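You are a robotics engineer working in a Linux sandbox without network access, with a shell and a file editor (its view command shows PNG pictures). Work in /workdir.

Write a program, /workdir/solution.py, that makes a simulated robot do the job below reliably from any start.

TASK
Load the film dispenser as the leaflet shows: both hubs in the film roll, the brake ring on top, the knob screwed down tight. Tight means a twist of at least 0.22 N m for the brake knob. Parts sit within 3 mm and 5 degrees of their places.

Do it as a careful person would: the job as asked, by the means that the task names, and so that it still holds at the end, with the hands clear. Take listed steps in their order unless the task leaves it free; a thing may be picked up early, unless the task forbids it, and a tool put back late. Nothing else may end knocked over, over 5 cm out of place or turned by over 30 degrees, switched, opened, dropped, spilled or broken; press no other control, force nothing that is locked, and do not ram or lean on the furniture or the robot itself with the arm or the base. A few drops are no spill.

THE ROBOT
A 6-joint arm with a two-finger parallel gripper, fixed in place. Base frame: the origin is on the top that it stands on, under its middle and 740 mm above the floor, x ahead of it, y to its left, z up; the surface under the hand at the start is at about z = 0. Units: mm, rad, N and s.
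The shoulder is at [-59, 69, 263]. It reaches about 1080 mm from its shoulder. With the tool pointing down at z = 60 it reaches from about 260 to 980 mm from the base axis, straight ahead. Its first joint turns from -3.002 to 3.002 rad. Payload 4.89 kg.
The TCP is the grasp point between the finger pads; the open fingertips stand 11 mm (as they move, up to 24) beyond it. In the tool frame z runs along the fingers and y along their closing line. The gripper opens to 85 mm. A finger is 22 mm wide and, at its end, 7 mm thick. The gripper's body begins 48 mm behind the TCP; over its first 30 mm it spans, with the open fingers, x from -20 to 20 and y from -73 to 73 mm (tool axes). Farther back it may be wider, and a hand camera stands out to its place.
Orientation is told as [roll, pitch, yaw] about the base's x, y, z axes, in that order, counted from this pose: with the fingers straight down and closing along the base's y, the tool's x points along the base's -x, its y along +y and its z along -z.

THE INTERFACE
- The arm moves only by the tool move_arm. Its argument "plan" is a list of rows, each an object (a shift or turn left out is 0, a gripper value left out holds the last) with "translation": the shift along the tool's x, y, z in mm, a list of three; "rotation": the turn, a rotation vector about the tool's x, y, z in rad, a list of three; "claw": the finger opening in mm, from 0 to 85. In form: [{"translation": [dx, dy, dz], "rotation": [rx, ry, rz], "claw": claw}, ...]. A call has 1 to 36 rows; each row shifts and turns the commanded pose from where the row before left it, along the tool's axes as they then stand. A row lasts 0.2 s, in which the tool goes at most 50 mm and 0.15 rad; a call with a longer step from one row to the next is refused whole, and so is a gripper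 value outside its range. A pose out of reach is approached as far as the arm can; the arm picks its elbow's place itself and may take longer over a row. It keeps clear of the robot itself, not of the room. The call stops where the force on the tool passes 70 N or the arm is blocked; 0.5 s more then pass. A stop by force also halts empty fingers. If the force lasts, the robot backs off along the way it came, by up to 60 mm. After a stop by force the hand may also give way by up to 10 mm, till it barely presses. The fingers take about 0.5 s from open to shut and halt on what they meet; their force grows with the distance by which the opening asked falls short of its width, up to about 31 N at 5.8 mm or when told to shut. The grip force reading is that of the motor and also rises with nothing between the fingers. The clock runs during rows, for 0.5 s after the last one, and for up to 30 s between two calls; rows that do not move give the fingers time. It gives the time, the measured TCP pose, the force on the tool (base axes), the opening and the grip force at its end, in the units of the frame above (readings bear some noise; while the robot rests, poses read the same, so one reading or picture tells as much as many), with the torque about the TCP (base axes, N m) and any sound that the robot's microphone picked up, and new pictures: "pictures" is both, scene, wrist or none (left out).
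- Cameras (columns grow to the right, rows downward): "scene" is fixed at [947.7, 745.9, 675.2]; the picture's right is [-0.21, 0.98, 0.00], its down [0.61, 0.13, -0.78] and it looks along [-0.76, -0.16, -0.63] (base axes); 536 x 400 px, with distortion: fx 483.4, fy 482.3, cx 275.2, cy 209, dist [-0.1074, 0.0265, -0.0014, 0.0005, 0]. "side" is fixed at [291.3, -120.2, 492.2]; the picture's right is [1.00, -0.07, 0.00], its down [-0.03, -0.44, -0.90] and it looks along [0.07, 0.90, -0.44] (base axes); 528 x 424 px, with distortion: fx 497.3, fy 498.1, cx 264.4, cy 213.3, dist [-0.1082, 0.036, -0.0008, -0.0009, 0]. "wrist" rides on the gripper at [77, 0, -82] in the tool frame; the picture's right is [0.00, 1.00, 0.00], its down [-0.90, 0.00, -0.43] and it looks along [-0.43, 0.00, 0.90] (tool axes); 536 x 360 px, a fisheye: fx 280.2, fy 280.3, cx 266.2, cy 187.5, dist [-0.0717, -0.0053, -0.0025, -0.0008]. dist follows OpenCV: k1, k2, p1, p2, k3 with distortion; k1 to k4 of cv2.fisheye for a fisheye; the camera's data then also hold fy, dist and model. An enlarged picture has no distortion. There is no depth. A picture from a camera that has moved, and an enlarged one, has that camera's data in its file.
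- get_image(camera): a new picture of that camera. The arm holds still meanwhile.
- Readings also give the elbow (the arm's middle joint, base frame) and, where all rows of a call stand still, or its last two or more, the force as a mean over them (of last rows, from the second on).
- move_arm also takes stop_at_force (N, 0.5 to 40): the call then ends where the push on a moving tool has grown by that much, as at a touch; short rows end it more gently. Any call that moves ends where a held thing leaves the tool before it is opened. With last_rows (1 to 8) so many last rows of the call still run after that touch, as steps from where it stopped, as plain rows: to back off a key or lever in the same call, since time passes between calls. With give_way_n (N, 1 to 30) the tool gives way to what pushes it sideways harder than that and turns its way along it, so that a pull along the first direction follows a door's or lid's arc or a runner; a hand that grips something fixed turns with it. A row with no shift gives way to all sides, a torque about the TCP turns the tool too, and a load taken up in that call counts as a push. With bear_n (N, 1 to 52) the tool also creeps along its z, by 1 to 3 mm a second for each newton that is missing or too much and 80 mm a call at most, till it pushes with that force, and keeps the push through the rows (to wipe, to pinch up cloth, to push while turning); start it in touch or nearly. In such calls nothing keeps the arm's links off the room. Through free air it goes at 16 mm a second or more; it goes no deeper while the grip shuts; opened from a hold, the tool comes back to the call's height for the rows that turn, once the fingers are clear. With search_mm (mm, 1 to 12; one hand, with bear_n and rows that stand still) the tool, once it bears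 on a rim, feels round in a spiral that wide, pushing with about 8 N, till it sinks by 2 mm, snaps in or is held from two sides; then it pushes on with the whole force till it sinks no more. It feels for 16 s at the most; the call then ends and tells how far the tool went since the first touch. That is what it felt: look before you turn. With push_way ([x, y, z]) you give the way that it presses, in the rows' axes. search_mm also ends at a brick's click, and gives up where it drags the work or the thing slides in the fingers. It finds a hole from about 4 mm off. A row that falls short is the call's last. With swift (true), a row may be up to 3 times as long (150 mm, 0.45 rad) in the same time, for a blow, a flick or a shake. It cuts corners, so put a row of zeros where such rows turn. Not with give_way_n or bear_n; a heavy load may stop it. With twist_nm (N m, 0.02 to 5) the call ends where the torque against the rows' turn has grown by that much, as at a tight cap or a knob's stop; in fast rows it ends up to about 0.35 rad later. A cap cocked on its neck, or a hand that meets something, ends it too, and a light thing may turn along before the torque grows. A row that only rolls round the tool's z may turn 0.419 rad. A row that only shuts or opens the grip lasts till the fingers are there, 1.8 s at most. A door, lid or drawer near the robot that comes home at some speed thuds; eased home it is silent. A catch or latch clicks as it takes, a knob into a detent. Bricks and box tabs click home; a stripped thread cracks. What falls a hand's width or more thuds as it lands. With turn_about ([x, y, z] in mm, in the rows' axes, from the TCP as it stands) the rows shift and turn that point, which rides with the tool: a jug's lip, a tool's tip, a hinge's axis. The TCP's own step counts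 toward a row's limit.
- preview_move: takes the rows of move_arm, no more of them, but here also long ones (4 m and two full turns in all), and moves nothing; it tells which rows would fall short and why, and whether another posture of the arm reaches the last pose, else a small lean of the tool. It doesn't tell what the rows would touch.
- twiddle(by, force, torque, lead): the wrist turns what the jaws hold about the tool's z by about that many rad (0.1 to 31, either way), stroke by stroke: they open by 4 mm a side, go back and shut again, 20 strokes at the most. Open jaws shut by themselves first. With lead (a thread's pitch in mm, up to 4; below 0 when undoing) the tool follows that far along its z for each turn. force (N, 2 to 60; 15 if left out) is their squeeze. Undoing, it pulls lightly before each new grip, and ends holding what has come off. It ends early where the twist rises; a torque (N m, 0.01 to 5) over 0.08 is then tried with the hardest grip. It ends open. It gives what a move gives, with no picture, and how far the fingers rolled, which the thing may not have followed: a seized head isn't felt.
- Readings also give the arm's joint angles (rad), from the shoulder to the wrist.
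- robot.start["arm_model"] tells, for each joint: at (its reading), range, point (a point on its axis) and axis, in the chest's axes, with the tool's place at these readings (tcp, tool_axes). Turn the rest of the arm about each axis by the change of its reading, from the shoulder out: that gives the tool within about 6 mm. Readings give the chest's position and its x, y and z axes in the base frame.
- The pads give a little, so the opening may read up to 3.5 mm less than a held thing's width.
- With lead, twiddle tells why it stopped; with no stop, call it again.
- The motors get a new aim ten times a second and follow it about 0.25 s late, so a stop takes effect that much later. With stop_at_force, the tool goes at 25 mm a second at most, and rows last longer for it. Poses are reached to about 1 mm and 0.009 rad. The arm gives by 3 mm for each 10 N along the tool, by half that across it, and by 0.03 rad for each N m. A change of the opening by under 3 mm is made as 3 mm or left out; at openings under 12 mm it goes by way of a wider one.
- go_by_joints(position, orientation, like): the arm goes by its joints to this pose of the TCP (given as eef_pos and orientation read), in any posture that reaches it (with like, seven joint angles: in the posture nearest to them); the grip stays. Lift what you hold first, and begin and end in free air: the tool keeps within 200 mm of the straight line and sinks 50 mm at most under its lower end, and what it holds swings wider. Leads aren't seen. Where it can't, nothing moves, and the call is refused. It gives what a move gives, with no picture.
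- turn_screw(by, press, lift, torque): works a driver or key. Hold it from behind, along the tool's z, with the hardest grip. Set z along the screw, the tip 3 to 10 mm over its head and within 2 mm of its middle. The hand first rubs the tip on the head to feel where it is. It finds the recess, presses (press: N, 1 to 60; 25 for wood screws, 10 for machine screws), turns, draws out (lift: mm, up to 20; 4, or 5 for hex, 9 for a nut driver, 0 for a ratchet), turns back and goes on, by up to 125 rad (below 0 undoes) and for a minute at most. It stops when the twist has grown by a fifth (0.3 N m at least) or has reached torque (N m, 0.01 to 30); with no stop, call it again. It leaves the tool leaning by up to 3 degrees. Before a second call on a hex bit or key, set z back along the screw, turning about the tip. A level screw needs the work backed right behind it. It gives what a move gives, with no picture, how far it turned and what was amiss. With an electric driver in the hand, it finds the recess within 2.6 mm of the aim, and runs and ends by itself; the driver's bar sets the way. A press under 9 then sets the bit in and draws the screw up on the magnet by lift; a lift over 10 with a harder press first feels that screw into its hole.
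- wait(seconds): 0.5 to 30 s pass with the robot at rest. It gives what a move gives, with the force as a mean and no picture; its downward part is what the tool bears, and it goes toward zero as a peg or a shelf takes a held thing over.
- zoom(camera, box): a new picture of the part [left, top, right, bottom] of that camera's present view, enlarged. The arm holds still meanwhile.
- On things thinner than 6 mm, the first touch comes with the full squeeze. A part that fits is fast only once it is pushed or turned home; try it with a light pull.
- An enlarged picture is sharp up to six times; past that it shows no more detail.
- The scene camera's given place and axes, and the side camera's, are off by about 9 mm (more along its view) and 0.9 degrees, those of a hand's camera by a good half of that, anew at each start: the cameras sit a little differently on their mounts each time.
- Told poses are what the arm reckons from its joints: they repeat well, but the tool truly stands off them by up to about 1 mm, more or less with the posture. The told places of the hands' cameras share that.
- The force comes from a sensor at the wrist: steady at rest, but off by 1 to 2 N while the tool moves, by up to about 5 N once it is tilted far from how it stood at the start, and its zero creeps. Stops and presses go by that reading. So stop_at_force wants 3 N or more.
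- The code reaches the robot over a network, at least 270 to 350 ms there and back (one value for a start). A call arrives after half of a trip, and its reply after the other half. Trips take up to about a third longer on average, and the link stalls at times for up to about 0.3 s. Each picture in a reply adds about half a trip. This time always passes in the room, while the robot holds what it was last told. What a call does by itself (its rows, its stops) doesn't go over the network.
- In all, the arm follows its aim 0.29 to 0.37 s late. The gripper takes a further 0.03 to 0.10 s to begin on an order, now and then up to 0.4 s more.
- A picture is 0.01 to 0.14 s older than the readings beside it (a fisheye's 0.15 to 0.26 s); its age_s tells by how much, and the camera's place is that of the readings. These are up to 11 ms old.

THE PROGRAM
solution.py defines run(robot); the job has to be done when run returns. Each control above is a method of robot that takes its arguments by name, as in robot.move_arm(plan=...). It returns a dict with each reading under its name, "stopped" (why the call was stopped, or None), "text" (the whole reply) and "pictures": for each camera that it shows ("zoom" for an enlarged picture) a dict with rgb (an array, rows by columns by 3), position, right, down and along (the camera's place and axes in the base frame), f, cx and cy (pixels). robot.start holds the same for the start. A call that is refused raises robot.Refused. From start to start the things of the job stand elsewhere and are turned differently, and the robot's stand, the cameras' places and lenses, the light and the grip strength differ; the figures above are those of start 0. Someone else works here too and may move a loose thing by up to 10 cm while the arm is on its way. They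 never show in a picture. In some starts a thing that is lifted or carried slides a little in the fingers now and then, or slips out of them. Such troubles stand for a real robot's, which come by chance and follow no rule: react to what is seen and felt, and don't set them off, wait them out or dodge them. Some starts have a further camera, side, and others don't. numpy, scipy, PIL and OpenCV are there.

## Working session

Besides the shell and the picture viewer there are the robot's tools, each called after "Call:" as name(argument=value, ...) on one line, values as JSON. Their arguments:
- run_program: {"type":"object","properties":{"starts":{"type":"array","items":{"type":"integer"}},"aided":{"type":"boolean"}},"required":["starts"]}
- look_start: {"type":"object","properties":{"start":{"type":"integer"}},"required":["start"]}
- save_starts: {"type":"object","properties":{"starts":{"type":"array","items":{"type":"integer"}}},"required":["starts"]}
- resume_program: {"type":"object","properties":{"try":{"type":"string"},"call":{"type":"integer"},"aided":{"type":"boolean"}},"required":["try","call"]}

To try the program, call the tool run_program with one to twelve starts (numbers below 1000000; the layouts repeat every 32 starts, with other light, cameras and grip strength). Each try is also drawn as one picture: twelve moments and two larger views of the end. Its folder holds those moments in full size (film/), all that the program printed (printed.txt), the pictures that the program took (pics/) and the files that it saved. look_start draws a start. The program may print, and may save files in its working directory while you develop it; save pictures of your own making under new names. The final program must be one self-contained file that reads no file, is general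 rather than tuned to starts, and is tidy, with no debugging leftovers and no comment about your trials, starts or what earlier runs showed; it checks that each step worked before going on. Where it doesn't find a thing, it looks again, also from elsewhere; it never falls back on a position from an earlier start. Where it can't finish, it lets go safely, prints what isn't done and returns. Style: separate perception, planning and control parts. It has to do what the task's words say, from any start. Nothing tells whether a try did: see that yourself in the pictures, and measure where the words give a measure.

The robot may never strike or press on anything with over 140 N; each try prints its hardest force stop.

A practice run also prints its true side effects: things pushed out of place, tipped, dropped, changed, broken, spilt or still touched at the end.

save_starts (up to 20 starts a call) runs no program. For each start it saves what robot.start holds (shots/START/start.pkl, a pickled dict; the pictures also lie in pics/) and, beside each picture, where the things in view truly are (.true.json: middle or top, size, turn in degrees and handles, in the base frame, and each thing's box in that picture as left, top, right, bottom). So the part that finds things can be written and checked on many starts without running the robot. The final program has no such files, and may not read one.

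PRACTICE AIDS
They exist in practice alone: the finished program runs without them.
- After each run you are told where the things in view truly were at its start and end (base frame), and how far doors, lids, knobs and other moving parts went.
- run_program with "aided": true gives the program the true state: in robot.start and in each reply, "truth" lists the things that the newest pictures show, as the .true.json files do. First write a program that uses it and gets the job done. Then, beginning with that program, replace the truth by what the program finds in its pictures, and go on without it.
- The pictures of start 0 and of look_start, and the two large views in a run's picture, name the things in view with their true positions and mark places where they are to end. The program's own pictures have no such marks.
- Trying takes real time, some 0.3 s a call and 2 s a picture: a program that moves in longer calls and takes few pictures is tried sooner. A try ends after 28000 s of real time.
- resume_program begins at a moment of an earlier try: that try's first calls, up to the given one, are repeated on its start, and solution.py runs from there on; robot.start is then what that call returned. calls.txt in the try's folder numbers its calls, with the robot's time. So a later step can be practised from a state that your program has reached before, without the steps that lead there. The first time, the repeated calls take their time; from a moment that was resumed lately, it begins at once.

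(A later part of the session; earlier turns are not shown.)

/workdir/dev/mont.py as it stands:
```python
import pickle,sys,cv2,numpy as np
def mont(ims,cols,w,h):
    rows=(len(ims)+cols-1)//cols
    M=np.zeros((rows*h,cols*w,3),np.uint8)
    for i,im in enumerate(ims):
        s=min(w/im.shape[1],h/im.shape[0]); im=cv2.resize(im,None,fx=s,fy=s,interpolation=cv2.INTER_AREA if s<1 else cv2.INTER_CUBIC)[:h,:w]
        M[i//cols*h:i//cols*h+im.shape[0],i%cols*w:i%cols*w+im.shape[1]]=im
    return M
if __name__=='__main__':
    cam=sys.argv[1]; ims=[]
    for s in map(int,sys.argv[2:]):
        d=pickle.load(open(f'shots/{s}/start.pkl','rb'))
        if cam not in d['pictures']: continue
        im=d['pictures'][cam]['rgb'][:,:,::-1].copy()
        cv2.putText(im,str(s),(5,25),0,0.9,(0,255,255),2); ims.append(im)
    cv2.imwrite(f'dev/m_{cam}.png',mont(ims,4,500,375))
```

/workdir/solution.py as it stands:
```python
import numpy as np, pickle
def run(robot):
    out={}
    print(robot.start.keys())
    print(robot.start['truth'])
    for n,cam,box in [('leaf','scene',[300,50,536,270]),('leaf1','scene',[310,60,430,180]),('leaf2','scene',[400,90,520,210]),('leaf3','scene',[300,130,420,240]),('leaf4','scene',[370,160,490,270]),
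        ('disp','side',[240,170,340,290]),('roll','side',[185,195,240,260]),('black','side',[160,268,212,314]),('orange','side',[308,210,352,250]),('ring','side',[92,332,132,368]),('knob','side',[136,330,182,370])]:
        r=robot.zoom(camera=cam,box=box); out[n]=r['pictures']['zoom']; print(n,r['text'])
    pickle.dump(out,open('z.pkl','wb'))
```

View /workdir/dev/a.png

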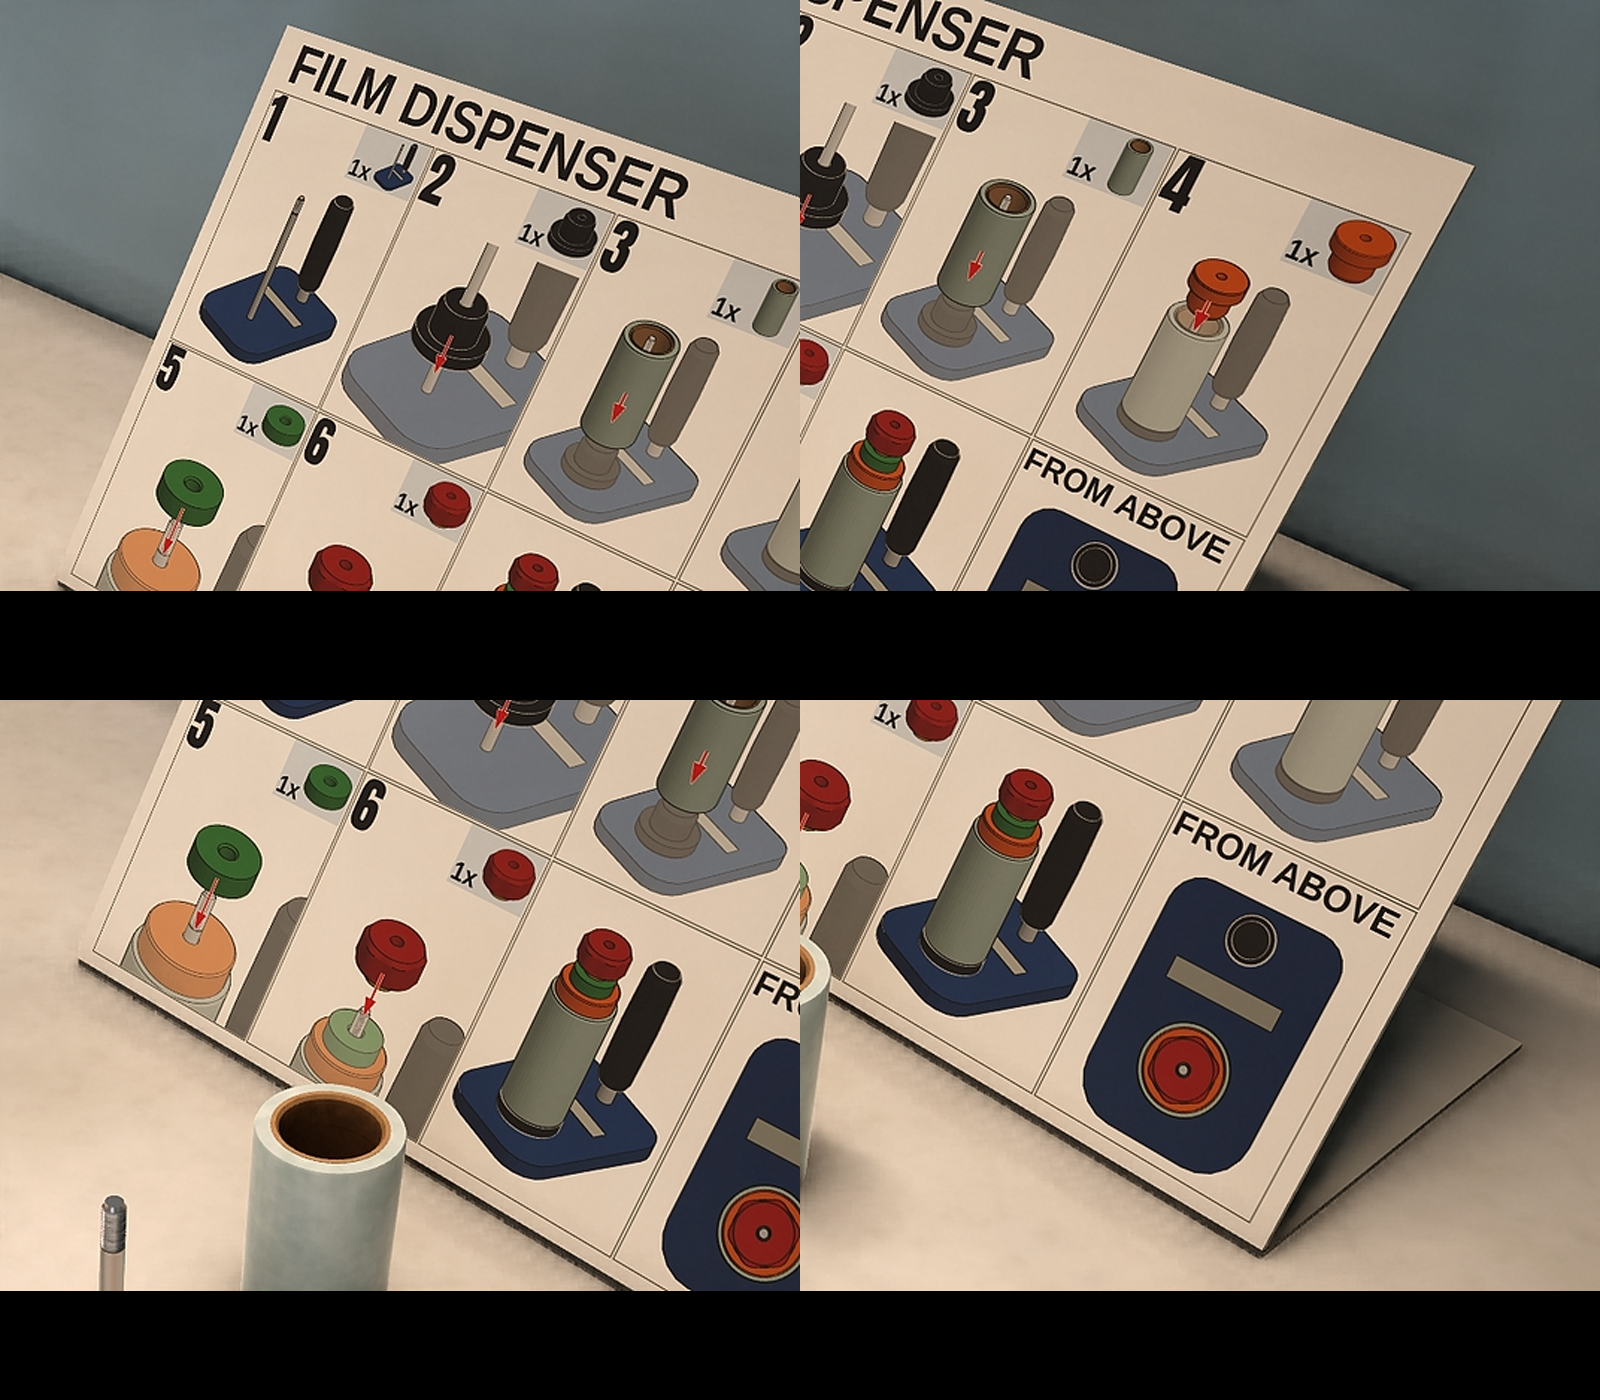

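View /workdir/dev/b.png

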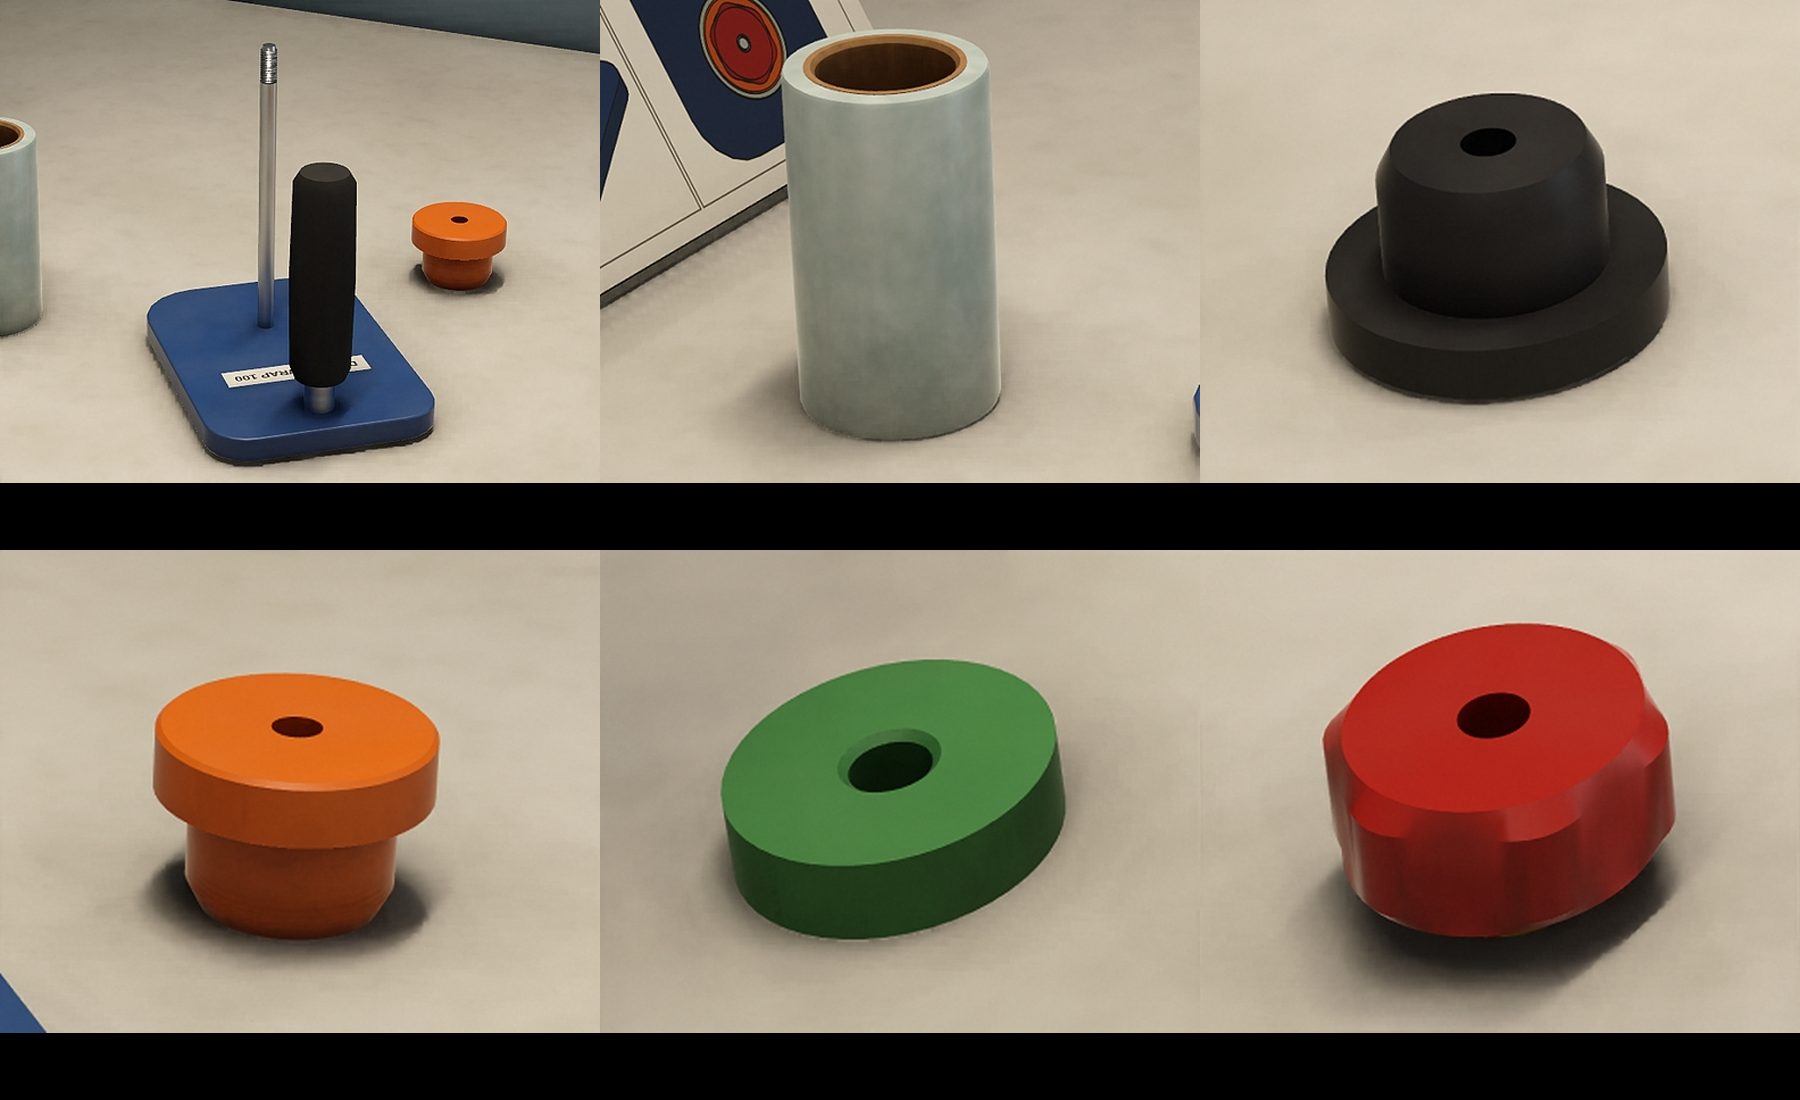

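```bash
cd /workdir; cat > dev/common.py <<'E'
import pickle,json,numpy as np
def load(s):
    d=pickle.load(open(f'/workdir/shots/{s}/start.pkl','rb'))
    T={}
    for c in ['scene','wrist','side']:
        try: t=json.load(open(f'/workdir/shots/{s}/pics/000_{c}.true.json'))
        except Exception: continue
        for o in t['things']: T[o['name']]=o
    return d,T
E
python3 -c "
import sys; sys.path.insert(0,'dev')
from common import *
np.set_printoptions(precision=2,suppress=True,linewidth=200)
names=set()
for s in range(40):
    d,T=load(s); m=d['arm_model']; names|=set((k,tuple(v['size']),v['tilt']) for k,v in T.items())
    ax=np.array(d['chest position'])+np.array(d['chest axes']).T@m['point'][0]
    P={k:np.array(v['centre'][:2]) for k,v in T.items() if k!='leaflet'}
    r=[int(np.linalg.norm(p-ax[:2])) for k,p in sorted(P.items())]
    ks=[k for k in P if k!='film dispenser']
    dm=min(np.linalg.norm(P[a]-P[b])-T[a]['size'][0]/2-T[b]['size'][0]/2 for a in ks for b in ks if a<b)
    w=d['pictures']['wrist']
    print(s,ax,np.array(d['chest axes'][0]),r,int(dm),np.array(d['joint angles']),len(d['pictures']),w['position']-d['eef_pos'],w['along'],w['f'],w['rgb'].shape[:2], 'leaflet' in T)
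print(names)
"
```

```text
0 [ 59.9  -0.1 263. ] [1. 0. 0.] [838, 790, 453, 609, 855, 930] 51 [1.04 0.2  0.   1.58 1.77 1.57 1.04] 3 [-77.6  -0.7  81.8] [ 0.43  0.   -0.9 ] 280.2 (360, 536) True
1 [ 60.1   -0.08 263.  ] [1. 0. 0.] [520, 415, 348, 373, 735, 740] 30 [-1.98  0.18  0.    1.68  1.86  1.57 -1.98] 3 [-77.9  -1.   81.7] [ 0.43  0.   -0.9 ] 280.2 (360, 536) False
2 [ 60.    -0.12 262.9 ] [ 1. -0.  0.] [420, 624, 783, 615, 892, 778] 38 [-0.73  0.06  0.    1.82  1.89  1.57 -0.73] 3 [-79.7  -0.7  80.5] [ 0.43 -0.   -0.9 ] 280.2 (360, 536) False
3 [ 60.2    0.08 263.  ] [ 1. -0.  0.] [478, 782, 613, 882, 743, 886] 56 [-0.65  0.25  0.    1.75  2.    1.57 -0.65] 3 [-77.5  -0.7  81.7] [ 0.43 -0.   -0.9 ] 280.2 (360, 536) False
4 [ 60.    -0.09 263.1 ] [1. 0. 0.] [774, 616, 883, 522, 943, 794] 63 [ 0.62 -0.11  0.    2.02  1.91  1.57  0.62] 3 [-77.3  -0.5  81.3] [ 0.43 -0.   -0.9 ] 280.2 (360, 536) False
5 [ 59.9   -0.09 263.1 ] [1. 0. 0.] [513, 700, 530, 762, 728, 981] 65 [1.12 0.33 0.   1.57 1.9  1.57 1.12] 3 [-77.7  -0.8  81.5] [ 0.43 -0.   -0.9 ] 280.2 (360, 536) True
6 [ 59.9   0.  263. ] [1. 0. 0.] [386, 251, 331, 548, 698, 817] 45 [-1.39 -0.12  0.    1.92  1.8   1.57 -1.38] 3 [-77.6  -0.2  81.7] [ 0.43 -0.   -0.9 ] 280.2 (360, 536) True
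7 [ 60.   -0.2 263.1] [1. 0. 0.] [602, 628, 799, 840, 991, 708] 50 [-0.39  0.2   0.    1.64  1.84  1.57 -0.39] 3 [-77.6  -0.6  81.2] [ 0.43 -0.   -0.9 ] 280.2 (360, 536) False
8 [ 60.2    0.12 263.1 ] [1. 0. 0.] [314, 329, 355, 453, 536, 810] 44 [-1.84  0.21  0.    1.78  1.99  1.57 -1.84] 3 [-77.8  -0.3  81.7] [ 0.43 -0.   -0.9 ] 280.2 (360, 536) False
9 [ 60.1   -0.01 263.1 ] [ 1. -0.  0.] [229, 447, 604, 560, 286, 731] 51 [ 0.99 -0.04  0.    1.96  1.91  1.57  0.99] 3 [-77.8  -0.9  81.9] [ 0.43  0.   -0.9 ] 280.2 (360, 536) True
10 [ 60.1    0.11 262.9 ] [1. 0. 0.] [576, 672, 589, 860, 871, 991] 63 [0.39 0.01 0.   2.06 2.07 1.57 0.39] 3 [-77.7  -0.6  81.5] [ 0.43  0.   -0.9 ] 280.2 (360, 536) False
11 [ 59.8   0.  263. ] [1. 0. 0.] [324, 429, 555, 448, 757, 479] 64 [-0.22 -0.28  0.    2.15  1.87  1.57 -0.21] 3 [-77.5  -0.2  81.6] [ 0.43 -0.   -0.9 ] 280.2 (360, 536) True
12 [ 59.9    0.12 262.8 ] [1. 0. 0.] [707, 288, 400, 493, 582, 818] 80 [-2.02  0.74  0.    0.87  1.61  1.57 -2.02] 3 [-77.6  -0.9  81.3] [ 0.43 -0.   -0.9 ] 280.2 (360, 536) False
13 [ 60.1    0.11 263.  ] [1. 0. 0.] [688, 527, 543, 829, 958, 877] 34 [1.19 0.13 0.   1.78 1.92 1.57 1.19] 3 [-77.6  -0.8  81.5] [ 0.43  0.   -0.9 ] 280.2 (360, 536) False
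14 [ 60.   0. 263.] [1. 0. 0.] [594, 500, 715, 880, 803, 981] 44 [ 0.06 -0.19  0.    2.18  1.99  1.57  0.06] 3 [-77.4  -0.8  81.6] [ 0.43  0.   -0.9 ] 280.2 (360, 536) False
15 [ 60.   -0.1 262.9] [1. 0. 0.] [343, 301, 522, 474, 700, 645] 65 [-0.78 -0.02  0.    2.03  2.    1.57 -0.78] 3 [-77.7  -0.4  81.8] [ 0.43 -0.   -0.9 ] 280.2 (360, 536) True
16 [ 59.9   0.  263.1] [1. 0. 0.] [609, 527, 542, 803, 618, 1004] 58 [-0.87  0.08  0.    1.94  2.01  1.57 -0.87] 3 [-77.5  -0.7  81.7] [ 0.43 -0.   -0.9 ] 280.2 (360, 536) False
17 [ 60.2   0.1 263.1] [1. 0. 0.] [372, 280, 490, 483, 649, 695] 87 [-0.23 -0.19  0.    1.94  1.75  1.57 -0.23] 3 [-77.9  -0.8  81.8] [ 0.43 -0.   -0.9 ] 280.2 (360, 536) True
18 [ 60.     0.11 263.1 ] [1. 0. 0.] [585, 748, 589, 873, 853, 709] 79 [0.74 0.2  0.   1.61 1.81 1.57 0.74] 3 [-77.6  -0.7  81.8] [ 0.43  0.   -0.9 ] 280.2 (360, 536) False
19 [ 59.9  -0.1 263. ] [1. 0. 0.] [377, 295, 370, 555, 785, 556] 46 [0.39 0.06 0.   1.85 1.91 1.57 0.38] 3 [-77.4  -1.3  81.8] [ 0.43  0.   -0.9 ] 280.2 (360, 536) True
20 [ 60.1   0.  262.9] [1. 0. 0.] [391, 266, 333, 589, 444, 658] 72 [ 0.13 -0.22  0.    1.97  1.75  1.57  0.13] 3 [-77.6  -0.8  81.7] [ 0.43 -0.   -0.9 ] 280.2 (360, 536) True
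21 [ 59.9   -0.02 262.9 ] [ 1. -0.  0.] [635, 516, 759, 642, 844, 805] 41 [0.74 0.23 0.   1.61 1.84 1.57 0.74] 3 [-77.6  -0.6  81.6] [ 0.43 -0.   -0.9 ] 280.2 (360, 536) False
22 [ 59.8   0.2 263. ] [1. 0. 0.] [578, 785, 678, 769, 926, 918] 80 [1.27 0.21 0.   1.63 1.84 1.57 1.27] 3 [-77.6  -0.6  81.7] [ 0.43 -0.   -0.9 ] 280.2 (360, 536) True
23 [ 60.   -0.1 262.8] [1. 0. 0.] [420, 338, 540, 562, 605, 692] 77 [ 1.24 -0.08  0.    2.07  1.99  1.57  1.24] 3 [-77.7  -0.5  81.6] [ 0.43  0.   -0.9 ] 280.2 (360, 536) True
24 [ 60.2   -0.02 263.  ] [ 1. -0.  0.] [666, 526, 743, 784, 598, 963] 71 [0.46 0.07 0.   1.82 1.89 1.57 0.46] 3 [-77.8  -0.3  81.7] [ 0.43 -0.   -0.9 ] 280.2 (360, 536) False
25 [ 60.    -0.11 263.  ] [ 1. -0.  0.] [512, 346, 483, 509, 618, 799] 80 [ 1.37 -0.06  0.    2.08  2.02  1.57  1.37] 3 [-77.4  -0.3  81.7] [ 0.43  0.   -0.9 ] 280.2 (360, 536) True
26 [ 59.9    0.01 263.  ] [1. 0. 0.] [822, 767, 482, 729, 963, 891] 39 [ 0.45 -0.06  0.    1.84  1.79  1.57  0.45] 3 [-77.7  -0.8  81.6] [ 0.43  0.   -0.9 ] 280.2 (360, 536) False
27 [ 59.8  -0.1 263. ] [1. 0. 0.] [479, 610, 508, 767, 459, 635] 55 [ 0.3  -0.02  0.    1.95  1.92  1.57  0.3 ] 3 [-77.8  -0.6  81.5] [ 0.43  0.   -0.9 ] 280.2 (360, 536) False
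28 [ 60.2   0.  263.1] [1. 0. 0.] [686, 603, 557, 810, 987, 875] 39 [ 0.29 -0.12  0.    1.98  1.86  1.57  0.29] 3 [-77.5  -0.5  81.4] [ 0.43 -0.   -0.9 ] 280.2 (360, 536) False
29 [ 60.   -0.1 263.1] [1. 0. 0.] [548, 505, 679, 718, 922, 1026] 87 [-0.59  0.23  0.    1.64  1.87  1.57 -0.59] 3 [-77.8  -0.7  81.7] [ 0.43 -0.   -0.9 ] 280.2 (360, 536) True
30 [ 60.     0.12 262.9 ] [1. 0. 0.] [299, 579, 473, 482, 772, 699] 80 [-1.66  0.27  0.    1.75  2.01  1.57 -1.66] 3 [-77.8  -0.6  81.6] [ 0.43 -0.   -0.9 ] 280.2 (360, 536) False
31 [ 60.   -0.1 263. ] [1. 0. 0.] [249, 478, 601, 542, 322, 744] 117 [-0.78  0.05  0.    1.85  1.9   1.57 -0.78] 3 [-77.3  -0.4  81.6] [ 0.43  0.   -0.9 ] 280.2 (360, 536) False
32 [ 60.     0.11 263.1 ] [1. 0. 0.] [837, 790, 453, 609, 854, 929] 51 [1.49 0.17 0.   1.74 1.91 1.57 1.49] 3 [-77.5  -0.6  81.7] [ 0.43  0.   -0.9 ] 280.2 (360, 536) True
33 [ 60.1    0.02 263.1 ] [1. 0. 0.] [521, 415, 348, 373, 735, 740] 30 [-2.    0.74  0.    0.93  1.67  1.57 -2.  ] 3 [-77.5  -0.6  81.9] [ 0.43  0.   -0.9 ] 280.2 (360, 536) False
34 [ 59.8   0.  262.9] [1. 0. 0.] [419, 624, 783, 615, 892, 779] 37 [0.26 0.03 0.   1.88 1.92 1.57 0.26] 3 [-77.6  -0.7  81.9] [ 0.43 -0.   -0.9 ] 280.2 (360, 536) True
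35 [ 59.9   0.  263.1] [1. 0. 0.] [478, 783, 614, 883, 744, 887] 56 [-0.89 -0.1   0.    1.91  1.81  1.57 -0.89] 3 [-77.8  -0.8  81.5] [ 0.43  0.   -0.9 ] 280.2 (360, 536) False
36 [ 60.     0.01 263.1 ] [1. 0. 0.] [774, 616, 883, 522, 943, 794] 63 [0.45 0.22 0.   1.68 1.89 1.57 0.45] 3 [-77.7  -0.8  81.7] [ 0.43  0.   -0.9 ] 280.2 (360, 536) False
37 [ 60.1   -0.09 263.1 ] [1. 0. 0.] [513, 700, 530, 762, 728, 981] 65 [1.59 0.24 0.   1.71 1.96 1.57 1.59] 3 [-77.3  -0.8  80.8] [ 0.43  0.   -0.9 ] 280.2 (360, 536) True
38 [ 60.     0.02 263.1 ] [1. 0. 0.] [386, 251, 331, 548, 698, 817] 45 [-1.83  0.23  0.    1.57  1.79  1.57 -1.82] 3 [-77.6  -0.8  81.3] [ 0.43  0.   -0.9 ] 280.2 (360, 536) False
39 [ 60.    -0.12 262.9 ] [ 1. -0.  0.] [602, 628, 799, 840, 990, 708] 50 [-0.14 -0.1   0.    1.97  1.86  1.57 -0.13] 3 [-77.5  -0.7  81.8] [ 0.43  0.   -0.9 ] 280.2 (360, 536) False
{('stretch film roll', (56.0, 56.0, 100.0), 0), ('leaflet', (420.0, 193.0, 265.0), 0), ('film dispenser', (110.0, 155.0, 160.0), 0), ('brake ring', (36.0, 36.0, 10.0), 0), ('black hub', (56.0, 56.0, 32.0), 0), ('orange hub', (50.0, 50.0, 34.0), 0), ('brake knob', (42.0, 42.0, 25.0), 0)}
```

```bash
cd /workdir; cat > dev/lib0.py <<'E'
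import numpy as np, pickle, cv2
from scipy.spatial.transform import Rotation as Rot
np.set_printoptions(precision=2,suppress=True,linewidth=200)
R0=np.diag([-1.,1,-1])
def rz(a): return Rot.from_rotvec([0,0,a]).as_matrix()
def ry(a): return Rot.from_rotvec([0,a,0]).as_matrix()
def att(yaw,tilt=0): return rz(yaw)@R0@ry(tilt)
def project(c,P):
    P=np.atleast_2d(P)-c['position']; x=P@c['right'];y=P@c['down'];z=P@c['along']
    if c.get('model')=='fisheye':
        r=np.hypot(x,y)+1e-9; t=np.arctan2(r,z); k=c['dist']; d=t*(1+k[0]*t**2+k[1]*t**4+k[2]*t**6+k[3]*t**8); a=x/r*d;b=y/r*d
    else:
        a=x/z;b=y/z
        if 'dist' in c:
            k=c['dist'];r2=a*a+b*b;s=1+k[0]*r2+k[1]*r2*r2+k[4]*r2**3
            a,b=a*s+2*k[2]*a*b+k[3]*(r2+2*a*a),b*s+k[2]*(r2+2*b*b)+2*k[3]*a*b
    return np.c_[c['cx']+c['f']*a,c['cy']+c.get('fy',c['f'])*b]
class Arm:
    def __init__(s,robot):
        s.r=robot; s.cams=dict(robot.start['pictures']); s.log=[]; s.take(robot.start)
    def take(s,r):
        s.last=r; s.p=np.array(r['eef_pos']); s.R=Rot.from_euler('xyz',r['orientation']).as_matrix()@R0
        s.cams.update(r.get('pictures') or {})
        return r
    def rows(s,p,R,step=45,turn=.14):
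        rv=Rot.from_matrix(s.R.T@R).as_rotvec(); d=np.array(p)-s.p
        n=max(1,int(np.ceil(np.linalg.norm(d)/step)),int(np.ceil(np.linalg.norm(rv)/turn)))
        return [dict(translation=((s.R@Rot.from_rotvec(rv*i/n).as_matrix()).T@d/n).tolist(),rotation=(rv/n).tolist()) for i in range(n)]
    def go(s,p=None,R=None,claw=None,step=45,pictures='none',**k):
        p=s.p if p is None else np.array(p,float); R=s.R if R is None else R
        rows=s.rows(p,R,step)
        if claw is not None: rows[0]['claw']=claw
        r=s.take(s.r.move_arm(plan=rows,pictures=pictures,**k))
        s.show('go',p,R); return r
    def claw(s,w):
        r=s.take(s.r.move_arm(plan=[dict(claw=w)],pictures='none')); s.show('claw'); return r
    def show(s,n,p=None,R=None):
        r=s.last
        print(n,'t',r['time_s'],s.p,'' if p is None else f'err {s.p-p} {Rot.from_matrix(s.R@R.T).as_rotvec()*1000}','F',r['force'],'T',r['wrist_torque'],'w',r['grip_width'],r['gripper_force'],r['stopped'],[l for l in r['text'].split('\n') if l.split(':')[0] not in('time_s','eef_pos','orientation','force','wrist_torque','grip_width','gripper_force','joint angles','elbow','chest position','chest axes')])
    def snap(s,name,cam):
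        r=s.r.get_image(camera=cam); c=r['pictures'][cam]; s.cams[cam]=c
        s.log.append((name,c,s.p.copy(),s.R.copy(),r.get('truth'))); return r
    def zoom(s,name,cam,P=None,rad=None,box=None):
        if box is None:
            c=s.cams[cam]; u=project(c,P)[0]; h=rad*c['f']/np.linalg.norm(np.array(P)-c['position'])
            H,W=c['rgb'].shape[:2]
            box=[int(max(0,u[0]-h)),int(max(0,u[1]-h)),int(min(W,u[0]+h)),int(min(H,u[1]+h))]
        r=s.r.zoom(camera=cam,box=box); c=r['pictures']['zoom']; c['box']=box
        s.log.append((name,c,s.p.copy(),s.R.copy(),r.get('truth'))); return r
    def save(s): pickle.dump(s.log,open('log.pkl','wb'))
E
cat > dev/e1.py <<'E'
def run(robot):
    a=Arm(robot)
    T={t['name']:t for t in robot.start['truth']}
    c=a.cams['side']['position']
    P=np.array([430,450,230.]); d=P-c; yaw=np.arctan2(d[1],d[0])-np.pi/2
    a.go(P,att(yaw))
    a.go(P,att(yaw))
    print(a.last['text'])
    a.zoom('g0','side',P+[0,0,60],110)
    a.claw(37)
    a.zoom('g1','side',P+[0,0,60],110)
    a.go(P,att(yaw+np.pi/2))
    a.zoom('g2','side',P+[0,0,60],110)
    a.claw(60)
    a.zoom('g3','side',P+[0,0,60],110)
    a.claw(85)
    a.zoom('g4','side',P+[0,0,60],110)
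    D=T['film dispenser']; C=np.array(D['centre'])
    for y in [0.5,2.0,3.5]:
        a.go([C[0],C[1],230],att(y),pictures='wrist')
        print(a.last['joint angles'])
        a.log.append(('w',a.cams['wrist'],a.p.copy(),a.R.copy(),None))
        r=a.zoom('wz','wrist',[C[0],C[1],100],100); print(r['text'],r.keys())
    print(robot.preview_move(plan=a.rows([558,857,80],att(1)))['text'])
    print(robot.preview_move(plan=a.rows([200,150,10],att(1))))
    a.save()
E
cat dev/lib0.py dev/e1.py > solution.py; python3 dev/mont.py scene 16 17 18 19 20 21 22 23 24 25 26 27 28 29 30 31
```

```text
(no output)
```

Call:
run_program(starts=[10], aided=true)

```text
start 10: the program ran to its end; ended at 27 s after 19 calls; force stops 0; side effects: none; picture: runs/004_start10/film.png
truly, at the start (base frame, mm): film dispenser middle [355.0, 808.0, 80.0], turned -109.0 degrees; black hub middle [460.0, 415.0, 16.0], turned 134.0 degrees; stretch film roll middle [558.0, 857.0, 50.0], turned 167.0 degrees; orange hub middle [592.0, 691.0, 17.0], turned -26.0 degrees; brake ring middle [319.0, 530.0, 5.0], turned -41.0 degrees; brake knob middle [295.0, 630.0, 13.0], turned -20.0 degrees
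truly, at the end (base frame, mm): film dispenser middle [355.0, 808.0, 80.0], turned -109.0 degrees; black hub middle [460.0, 415.0, 16.0], turned 134.0 degrees; stretch film roll middle [558.0, 857.0, 50.0], turned 167.0 degrees; orange hub middle [592.0, 691.0, 17.0], turned -26.0 degrees; brake ring middle [319.0, 530.0, 5.0], turned -41.0 degrees; brake knob middle [295.0, 630.0, 13.0], turned -20.0 degrees; leaflet middle [180.0, 956.0, 133.0], turned 50.0 degrees
 'truth', 'pictures'])
go t 20.6 [355.  808.2 230.2] err [0.  0.2 0.2] [ 3.64  1.66 -3.  ] F [-0.1, 0.0, -0.2] T [-0.01, -0.01, -0.01] w 85.3 0.0 None ["joints allow a turn about the tool's z of: [3.84, -2.094]"]
[1.063, 1.002, 0.0, 0.621, 1.623, 1.567, -0.934]
1.69 times; it has an f, cx and cy of its own dict_keys(['stopped', 'text', '1.69 times; it has an f, cx and cy of its own', 'truth', 'pictures'])
go t 25.3 [354.5 809.1 230.3] err [-0.5  1.1  0.3] [-2.93  2.11  1.19] F [-0.4, 0.3, -0.2] T [-0.03, -0.06, -0.02] w 85.3 0.1 None ["joints allow a turn about the tool's z of: [5.411, -0.524]"]
[1.065, 1.009, 0.0, 0.606, 1.611, 1.569, -2.435]
1.70 times; it has an f, cx and cy of its own dict_keys(['stopped', 'text', '1.70 times; it has an f, cx and cy of its own', 'truth', 'pictures'])
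would fall short: row 9, 10, 11, 12, 13, 14, 15, 16, 17, 18 (row 9: joint 3 at its end (1 is at the shoulder); short by 8.0 mm and 0.07 rad; no clear posture reaches the last pose from here)
{'stopped': None, 'text': "would fall short: row 16, 17, 18 (row 16: the arm would meet the robot's body; short by 11.0 mm and 0.035 rad; no clear posture reaches the last pose from here; it does with the tool turned by [-0.262, -0.052, 0.0] rad about the base axes)", 'would fall short': "row 16, 17, 18 (row 16: the arm would meet the robot's body; short by 11.0 mm and 0.035 rad; no clear posture reaches the last pose from here; it does with the tool turned by [-0.262, -0.052, 0.0] rad about the base axes)", 'truth': [{'name': 'film dispenser', 'centre': [355.0, 808.0, 80.0], 'size': [110.0, 155.0, 160.0], 'yaw': -109.0, 'tilt': 0, 'foot_top_z': [0.0, 161.0]}, {'name': 'black hub', 'centre': [460.0, 415.0, 16.0], 'size': [56.0, 56.0, 32.0], 'yaw': 134.0, 'tilt': 0, 'foot_top_z': [0.0, 32.0]}, {'name': 'stretch film roll', 'centre': [558.0, 857.0, 50.0], 'size': [56.0, 56.0, 100.0], 'yaw': 167.0, 'tilt': 0, 'foot_top_z': [0.0, 100.0]}, {'name': 'orange hub', 'centre': [592.0, 691.0, 17.0], 'size': [50.0, 50.0, 34.0], 'yaw': -26.0, 'tilt': 0, 'foot_top_z': [0.0, 34.0]}, {'name': 'brake ring', 'centre': [319.0, 530.0, 5.0], 'size': [36.0, 36.0, 10.0], 'yaw': -41.0, 'tilt': 0, 'foot_top_z': [0.0, 10.0]}, {'name': 'brake knob', 'centre': [295.0, 630.0, 13.0], 'size': [42.0, 42.0, 25.0], 'yaw': -20.0, 'tilt': 0, 'foot_top_z': [0.0, 25.0]}, {'name': 'leaflet', 'centre': [180.0, 956.0, 133.0], 'size': [420.0, 193.0, 265.0], 'yaw': 50.0, 'tilt': 0, 'foot_top_z': [0.0, 265.0]}], 'pictures': {}}
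```

View /workdir/dev/m_scene.png

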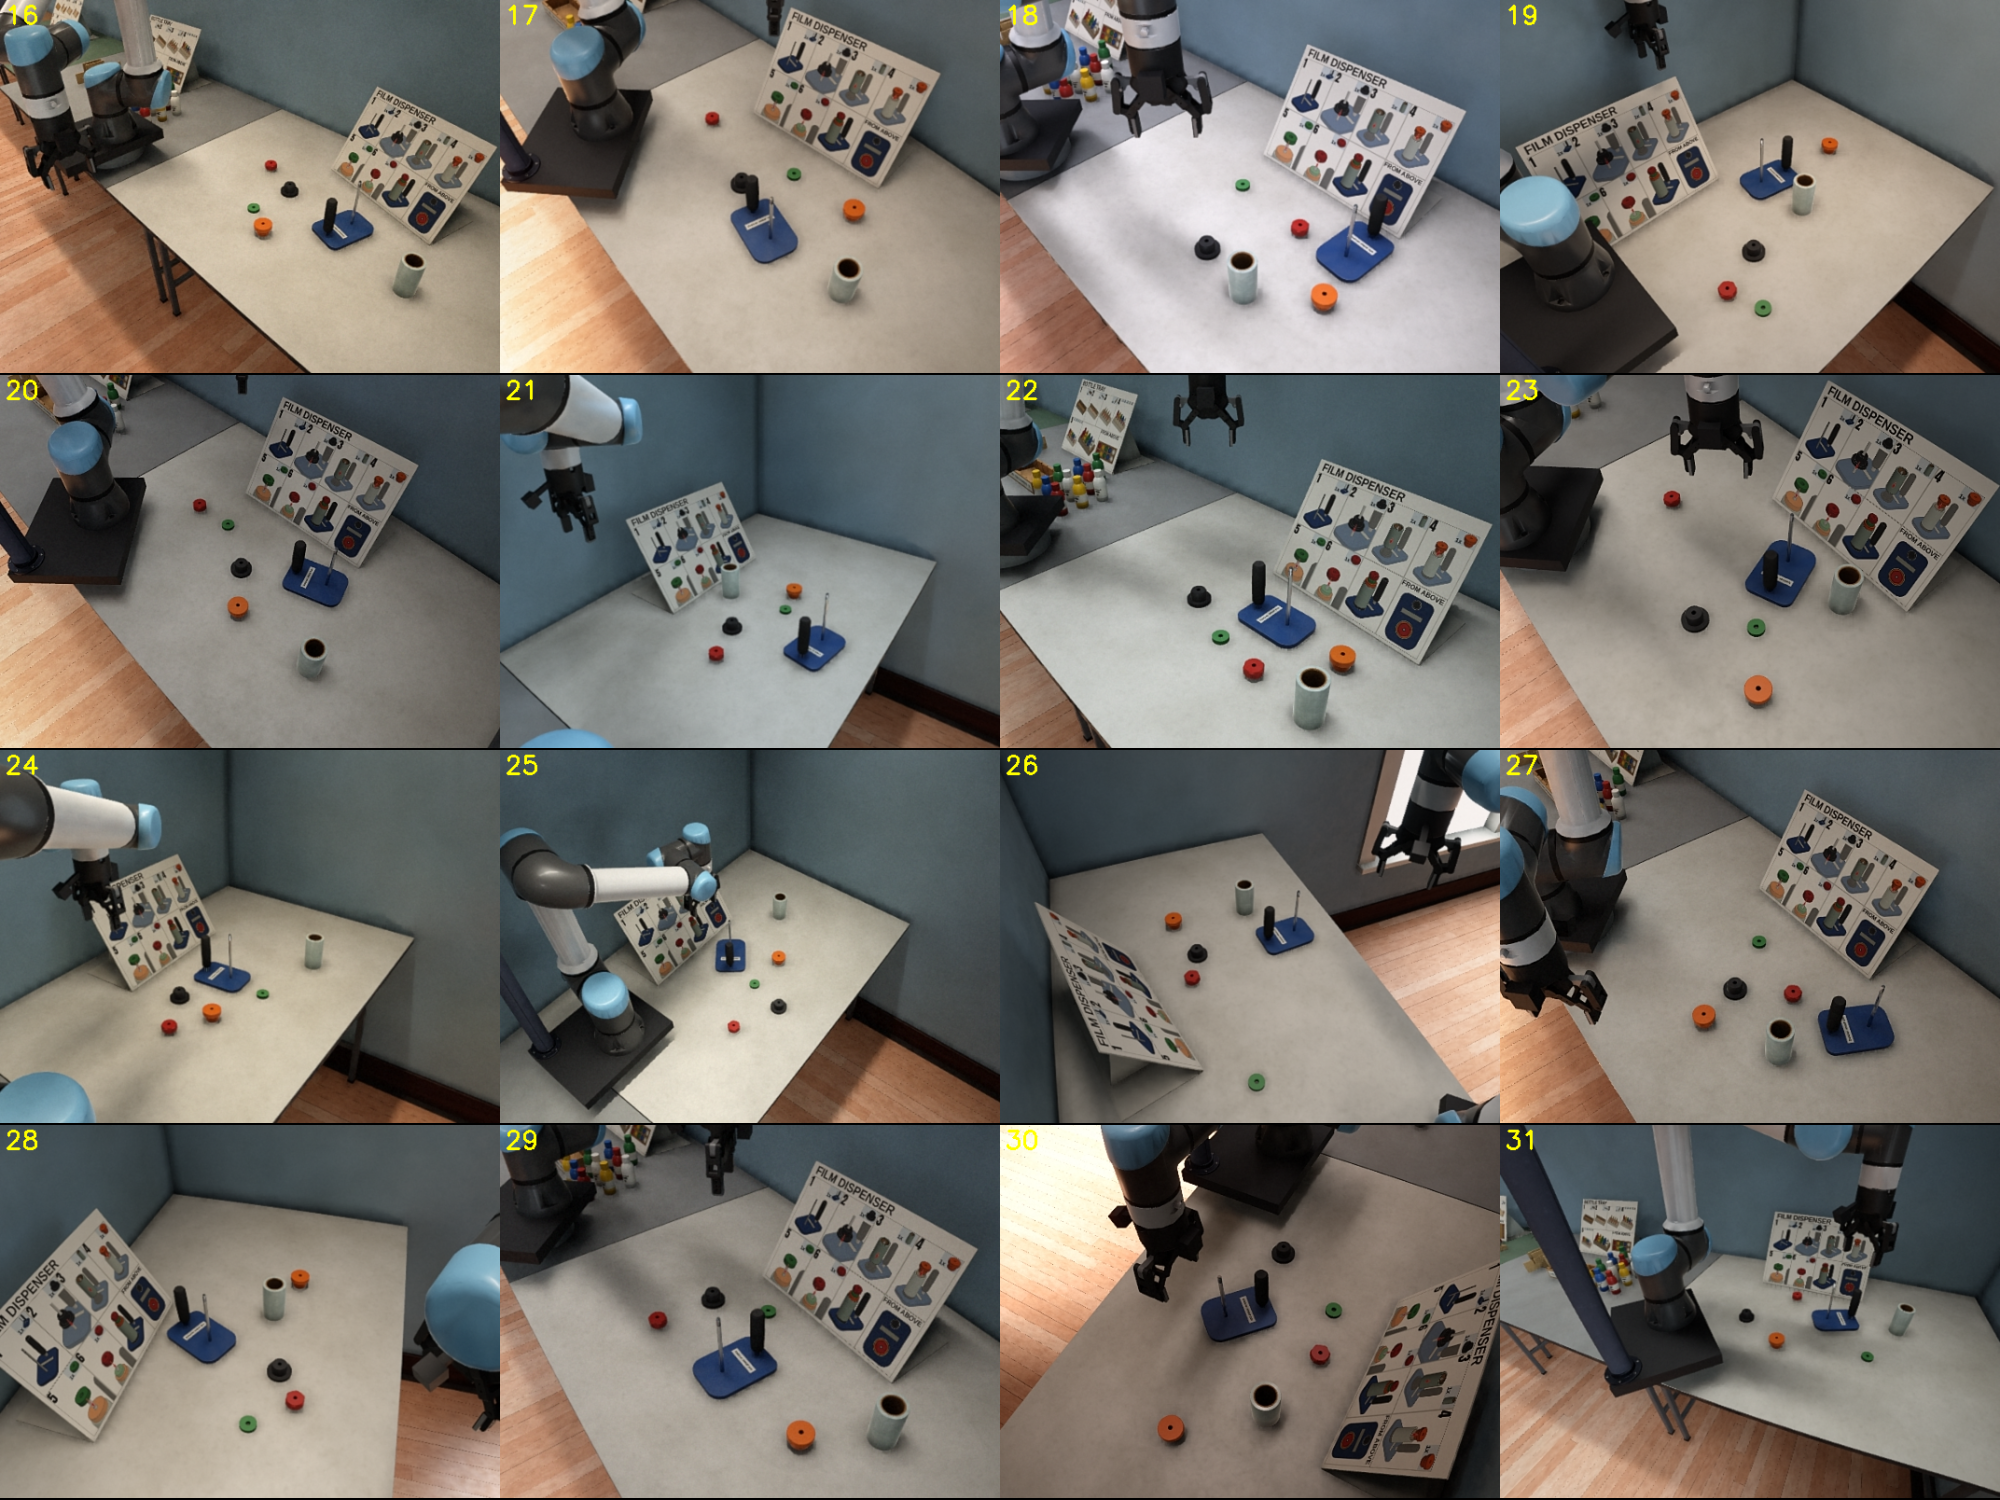

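```bash
cd /workdir; head -c 3500 runs/004_start10/printed.txt; cat > dev/v1.py <<'E'
import sys; sys.path.insert(0,'dev')
from lib0 import *
from mont import mont
L=pickle.load(open('runs/004_start10/log.pkl','rb'))
ims=[]
for n,c,p,R,_ in L[:5]:
    # rectify onto tool plane
    ax=0 if n in('g0','g1') else 1
    S=2.6
    u,v=np.meshgrid(np.arange(-125,125,1/S),np.arange(-170,40,1/S))
    P=p+u.reshape(-1,1)*R[:,ax]+v.reshape(-1,1)*R[:,2]
    m=project(c,P).reshape(u.shape+(2,)).astype(np.float32)
    im=cv2.remap(c['rgb'],m,None,cv2.INTER_CUBIC)
    im=(255*(im/255.)**0.55).astype(np.uint8)[:,:,::-1].copy()
    for x in range(-120,121,20):
        X=int((x+125)*S); cv2.putText(im,str(x),(X-10,im.shape[0]-5),0,.35,(0,255,255))
        for z in range(-160,41,20):
            Z=int((z+170)*S); cv2.circle(im,(X,Z),1,(0,255,255),-1)
            if x==-120: cv2.putText(im,str(z),(X+2,Z),0,.35,(0,255,255))
    ims.append(im)
ims.append(L[6][1]['rgb'][:,:,::-1])
cv2.imwrite('dev/a.png',mont(ims,3,650,546))
for n,c,p,R,_ in L[5:]:
    print(n,R.T@(c['position']-p),R.T@c['along']*100,R.T@c['right']*100,c['f'],c['cx'],c['cy'],c['rgb'].shape,c.get('box'),c['age_s'])
E
python3 dev/v1.py
```

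```text
go t 1.7 [430.1 450.3 229.9] err [ 0.1  0.3 -0.1] [-1.   -0.03  0.05] F [-0.3, 0.0, 0.2] T [0.01, -0.06, -0.02] w 85.3 0.1 None ["joints allow a turn about the tool's z of: [2.443, -3.665]"]
go t 2.9 [430.3 450.  230. ] err [0.3 0.  0. ] [2.   0.05 0.05] F [-0.1, -0.2, -0.2] T [0.03, -0.03, 0.0] w 85.3 0.0 None ["joints allow a turn about the tool's z of: [2.443, -3.665]"]
time_s: 2.9
eef_pos: [430.3, 450.0, 230.0]
orientation: [0.002, 0.0, 0.026]
force: [-0.1, -0.2, -0.2]
wrist_torque: [0.03, -0.03, 0.0]
grip_width: 85.3
gripper_force: 0.0
joint angles: [0.649, 0.305, 0.0, 1.791, 2.098, 1.569, 0.625]
elbow: [156.8, 83.0, 668.0]
joints allow a turn about the tool's z of: [2.443, -3.665]
chest position: [0.1, 0.1, 262.9]
chest axes: [[1.0, 0.0, 0.0], [0.0, 1.0, 0.0], [0.0, 0.0, 1.0]]
claw t 4.9 [430.3 450.  230. ]  F [-0.2, -0.3, 0.0] T [0.04, -0.05, -0.02] w 37.2 0.1 None ['mean force: [-0.17, -0.2, -0.05]', "joints allow a turn about the tool's z of: [2.443, -3.665]"]
go t 8.8 [429.8 450.1 229.9] err [-0.2  0.1 -0.1] [ 1.9   4.05 -1.74] F [-0.1, 0.0, -0.2] T [0.01, -0.01, -0.02] w 37.2 0.2 None ["joints allow a turn about the tool's z of: [4.014, -2.094]"]
claw t 10.7 [429.8 450.1 230. ]  F [-0.2, -0.1, 0.0] T [0.03, -0.02, -0.02] w 60.3 0.1 None ['mean force: [-0.03, 0.02, -0.05]', "joints allow a turn about the tool's z of: [4.014, -2.094]"]
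claw t 12.5 [429.8 450.1 230. ]  F [0.2, 0.2, -0.1] T [-0.01, 0.04, -0.03] w 85.3 0.0 None ['mean force: [-0.08, 0.02, -0.07]', "joints allow a turn about the tool's z of: [4.014, -2.094]"]
go t 16.7 [354.6 807.  228.8] err [-0.4 -1.  -1.2] [-4.2  -6.88  7.99] F [-0.2, 0.1, 0.0] T [0.0, -0.01, -0.01] w 85.3 0.0 None ["joints allow a turn about the tool's z of: [2.443, -3.491]"]
[1.066, 1.0, 0.0, 0.627, 1.625, 1.578, 0.559]
1.68 times; it has an f, cx and cy of its own dict_keys(['stopped', 'text', '1.68 times; it has an f, cx and cy of its own', 'truth', 'pictures'])
go t 20.6 [355.  808.2 230.2] err [0.  0.2 0.2] [ 3.64  1.66 -3.  ] F [-0.1, 0.0, -0.2] T [-0.01, -0.01, -0.01] w 85.3 0.0 None ["joints allow a turn about the tool's z of: [3.84, -2.094]"]
[1.063, 1.002, 0.0, 0.621, 1.623, 1.567, -0.934]
1.69 times; it has an f, cx and cy of its own dict_keys(['stopped', 'text', '1.69 times; it has an f, cx and cy of its own', 'truth', 'pictures'])
go t 25.3 [354.5 809.1 230.3] err [-0.5  1.1  0.3] [-2.93  2.11  1.19] F [-0.4, 0.3, -0.2] T [-0.03, -0.06, -0.02] w 85.3 0.1 None ["joints allow a turn about the tool's z of: [5.411, -0.524]"]
[1.065, 1.009, 0.0, 0.606, 1.611, 1.569, -2.435]
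1.70 times; it has an f, cx and cy of its own dict_keys(['stopped', 'text', '1.70 times; it has an f, cx and cy of its own', 'truth', 'pictures'])
would fall short: row 9, 10, 11, 12, 13, 14, 15, 16, 17, 18 (row 9: joint 3 at its end (1 is at the shoulder); short by 8.0 mm and 0.07 rad; no clear posture reaches the last pose from here)
{'stopped': None, 'text': "would fall short: row 16, 17, 18 (row 16: the arm would meet the robot's body; short by 11.0 mm and 0.035 rad; no clear posture reaches the last pose from here; it does with the tool turned by [-0.262, -0.052, 0.0] rad about the base axes)", 'would fall short': "row 16, 17, 18 (row 16: the arm would meet the robot's body; short by 11.0 mm and 0.035 rad; no clear posture reaches the last pose from here; it does with the tool turned by [-0.262, -0.052, 0.0] rad about the base axes)", 'truth': [{'name': 'film dispenser', 'centre': [355.0, 808.0, 80.0], 'size': [w [ 77.75  -0.6  -81.71] [-43.06   0.07  90.25] [  0.05 100.    -0.05] 280.2 266.2 187.5 (360, 536, 3) None 0.2
wz [ 77.75  -0.6  -81.71] [-43.07   0.07  90.24] [  0.05 100.01  -0.04] 471.6 263.0 332.1 (536, 536, 3) [143, 37, 393, 287] 0.202
w [ 77.52  -0.68 -81.51] [-42.93  -0.07  90.31] [  0.05 100.01   0.1 ] 280.2 266.2 187.5 (360, 536, 3) None 0.221
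wz [ 77.52  -0.68 -81.51] [-42.92  -0.11  90.31] [ -0.01 100.     0.12] 472.6 267.0 335.6 (536, 536, 3) [142, 36, 391, 285] 0.223
w [ 77.56  -0.5  -81.83] [-42.94  -0.11  90.31] [ -0.05 100.     0.09] 280.2 266.2 187.5 (360, 536, 3) None 0.193
wz [ 77.56  -0.5  -81.73] [-42.95  -0.11  90.31] [ -0.07 100.     0.1 ] 475.0 263.0 337.3 (536, 536, 3) [144, 36, 392, 284] 0.205
```

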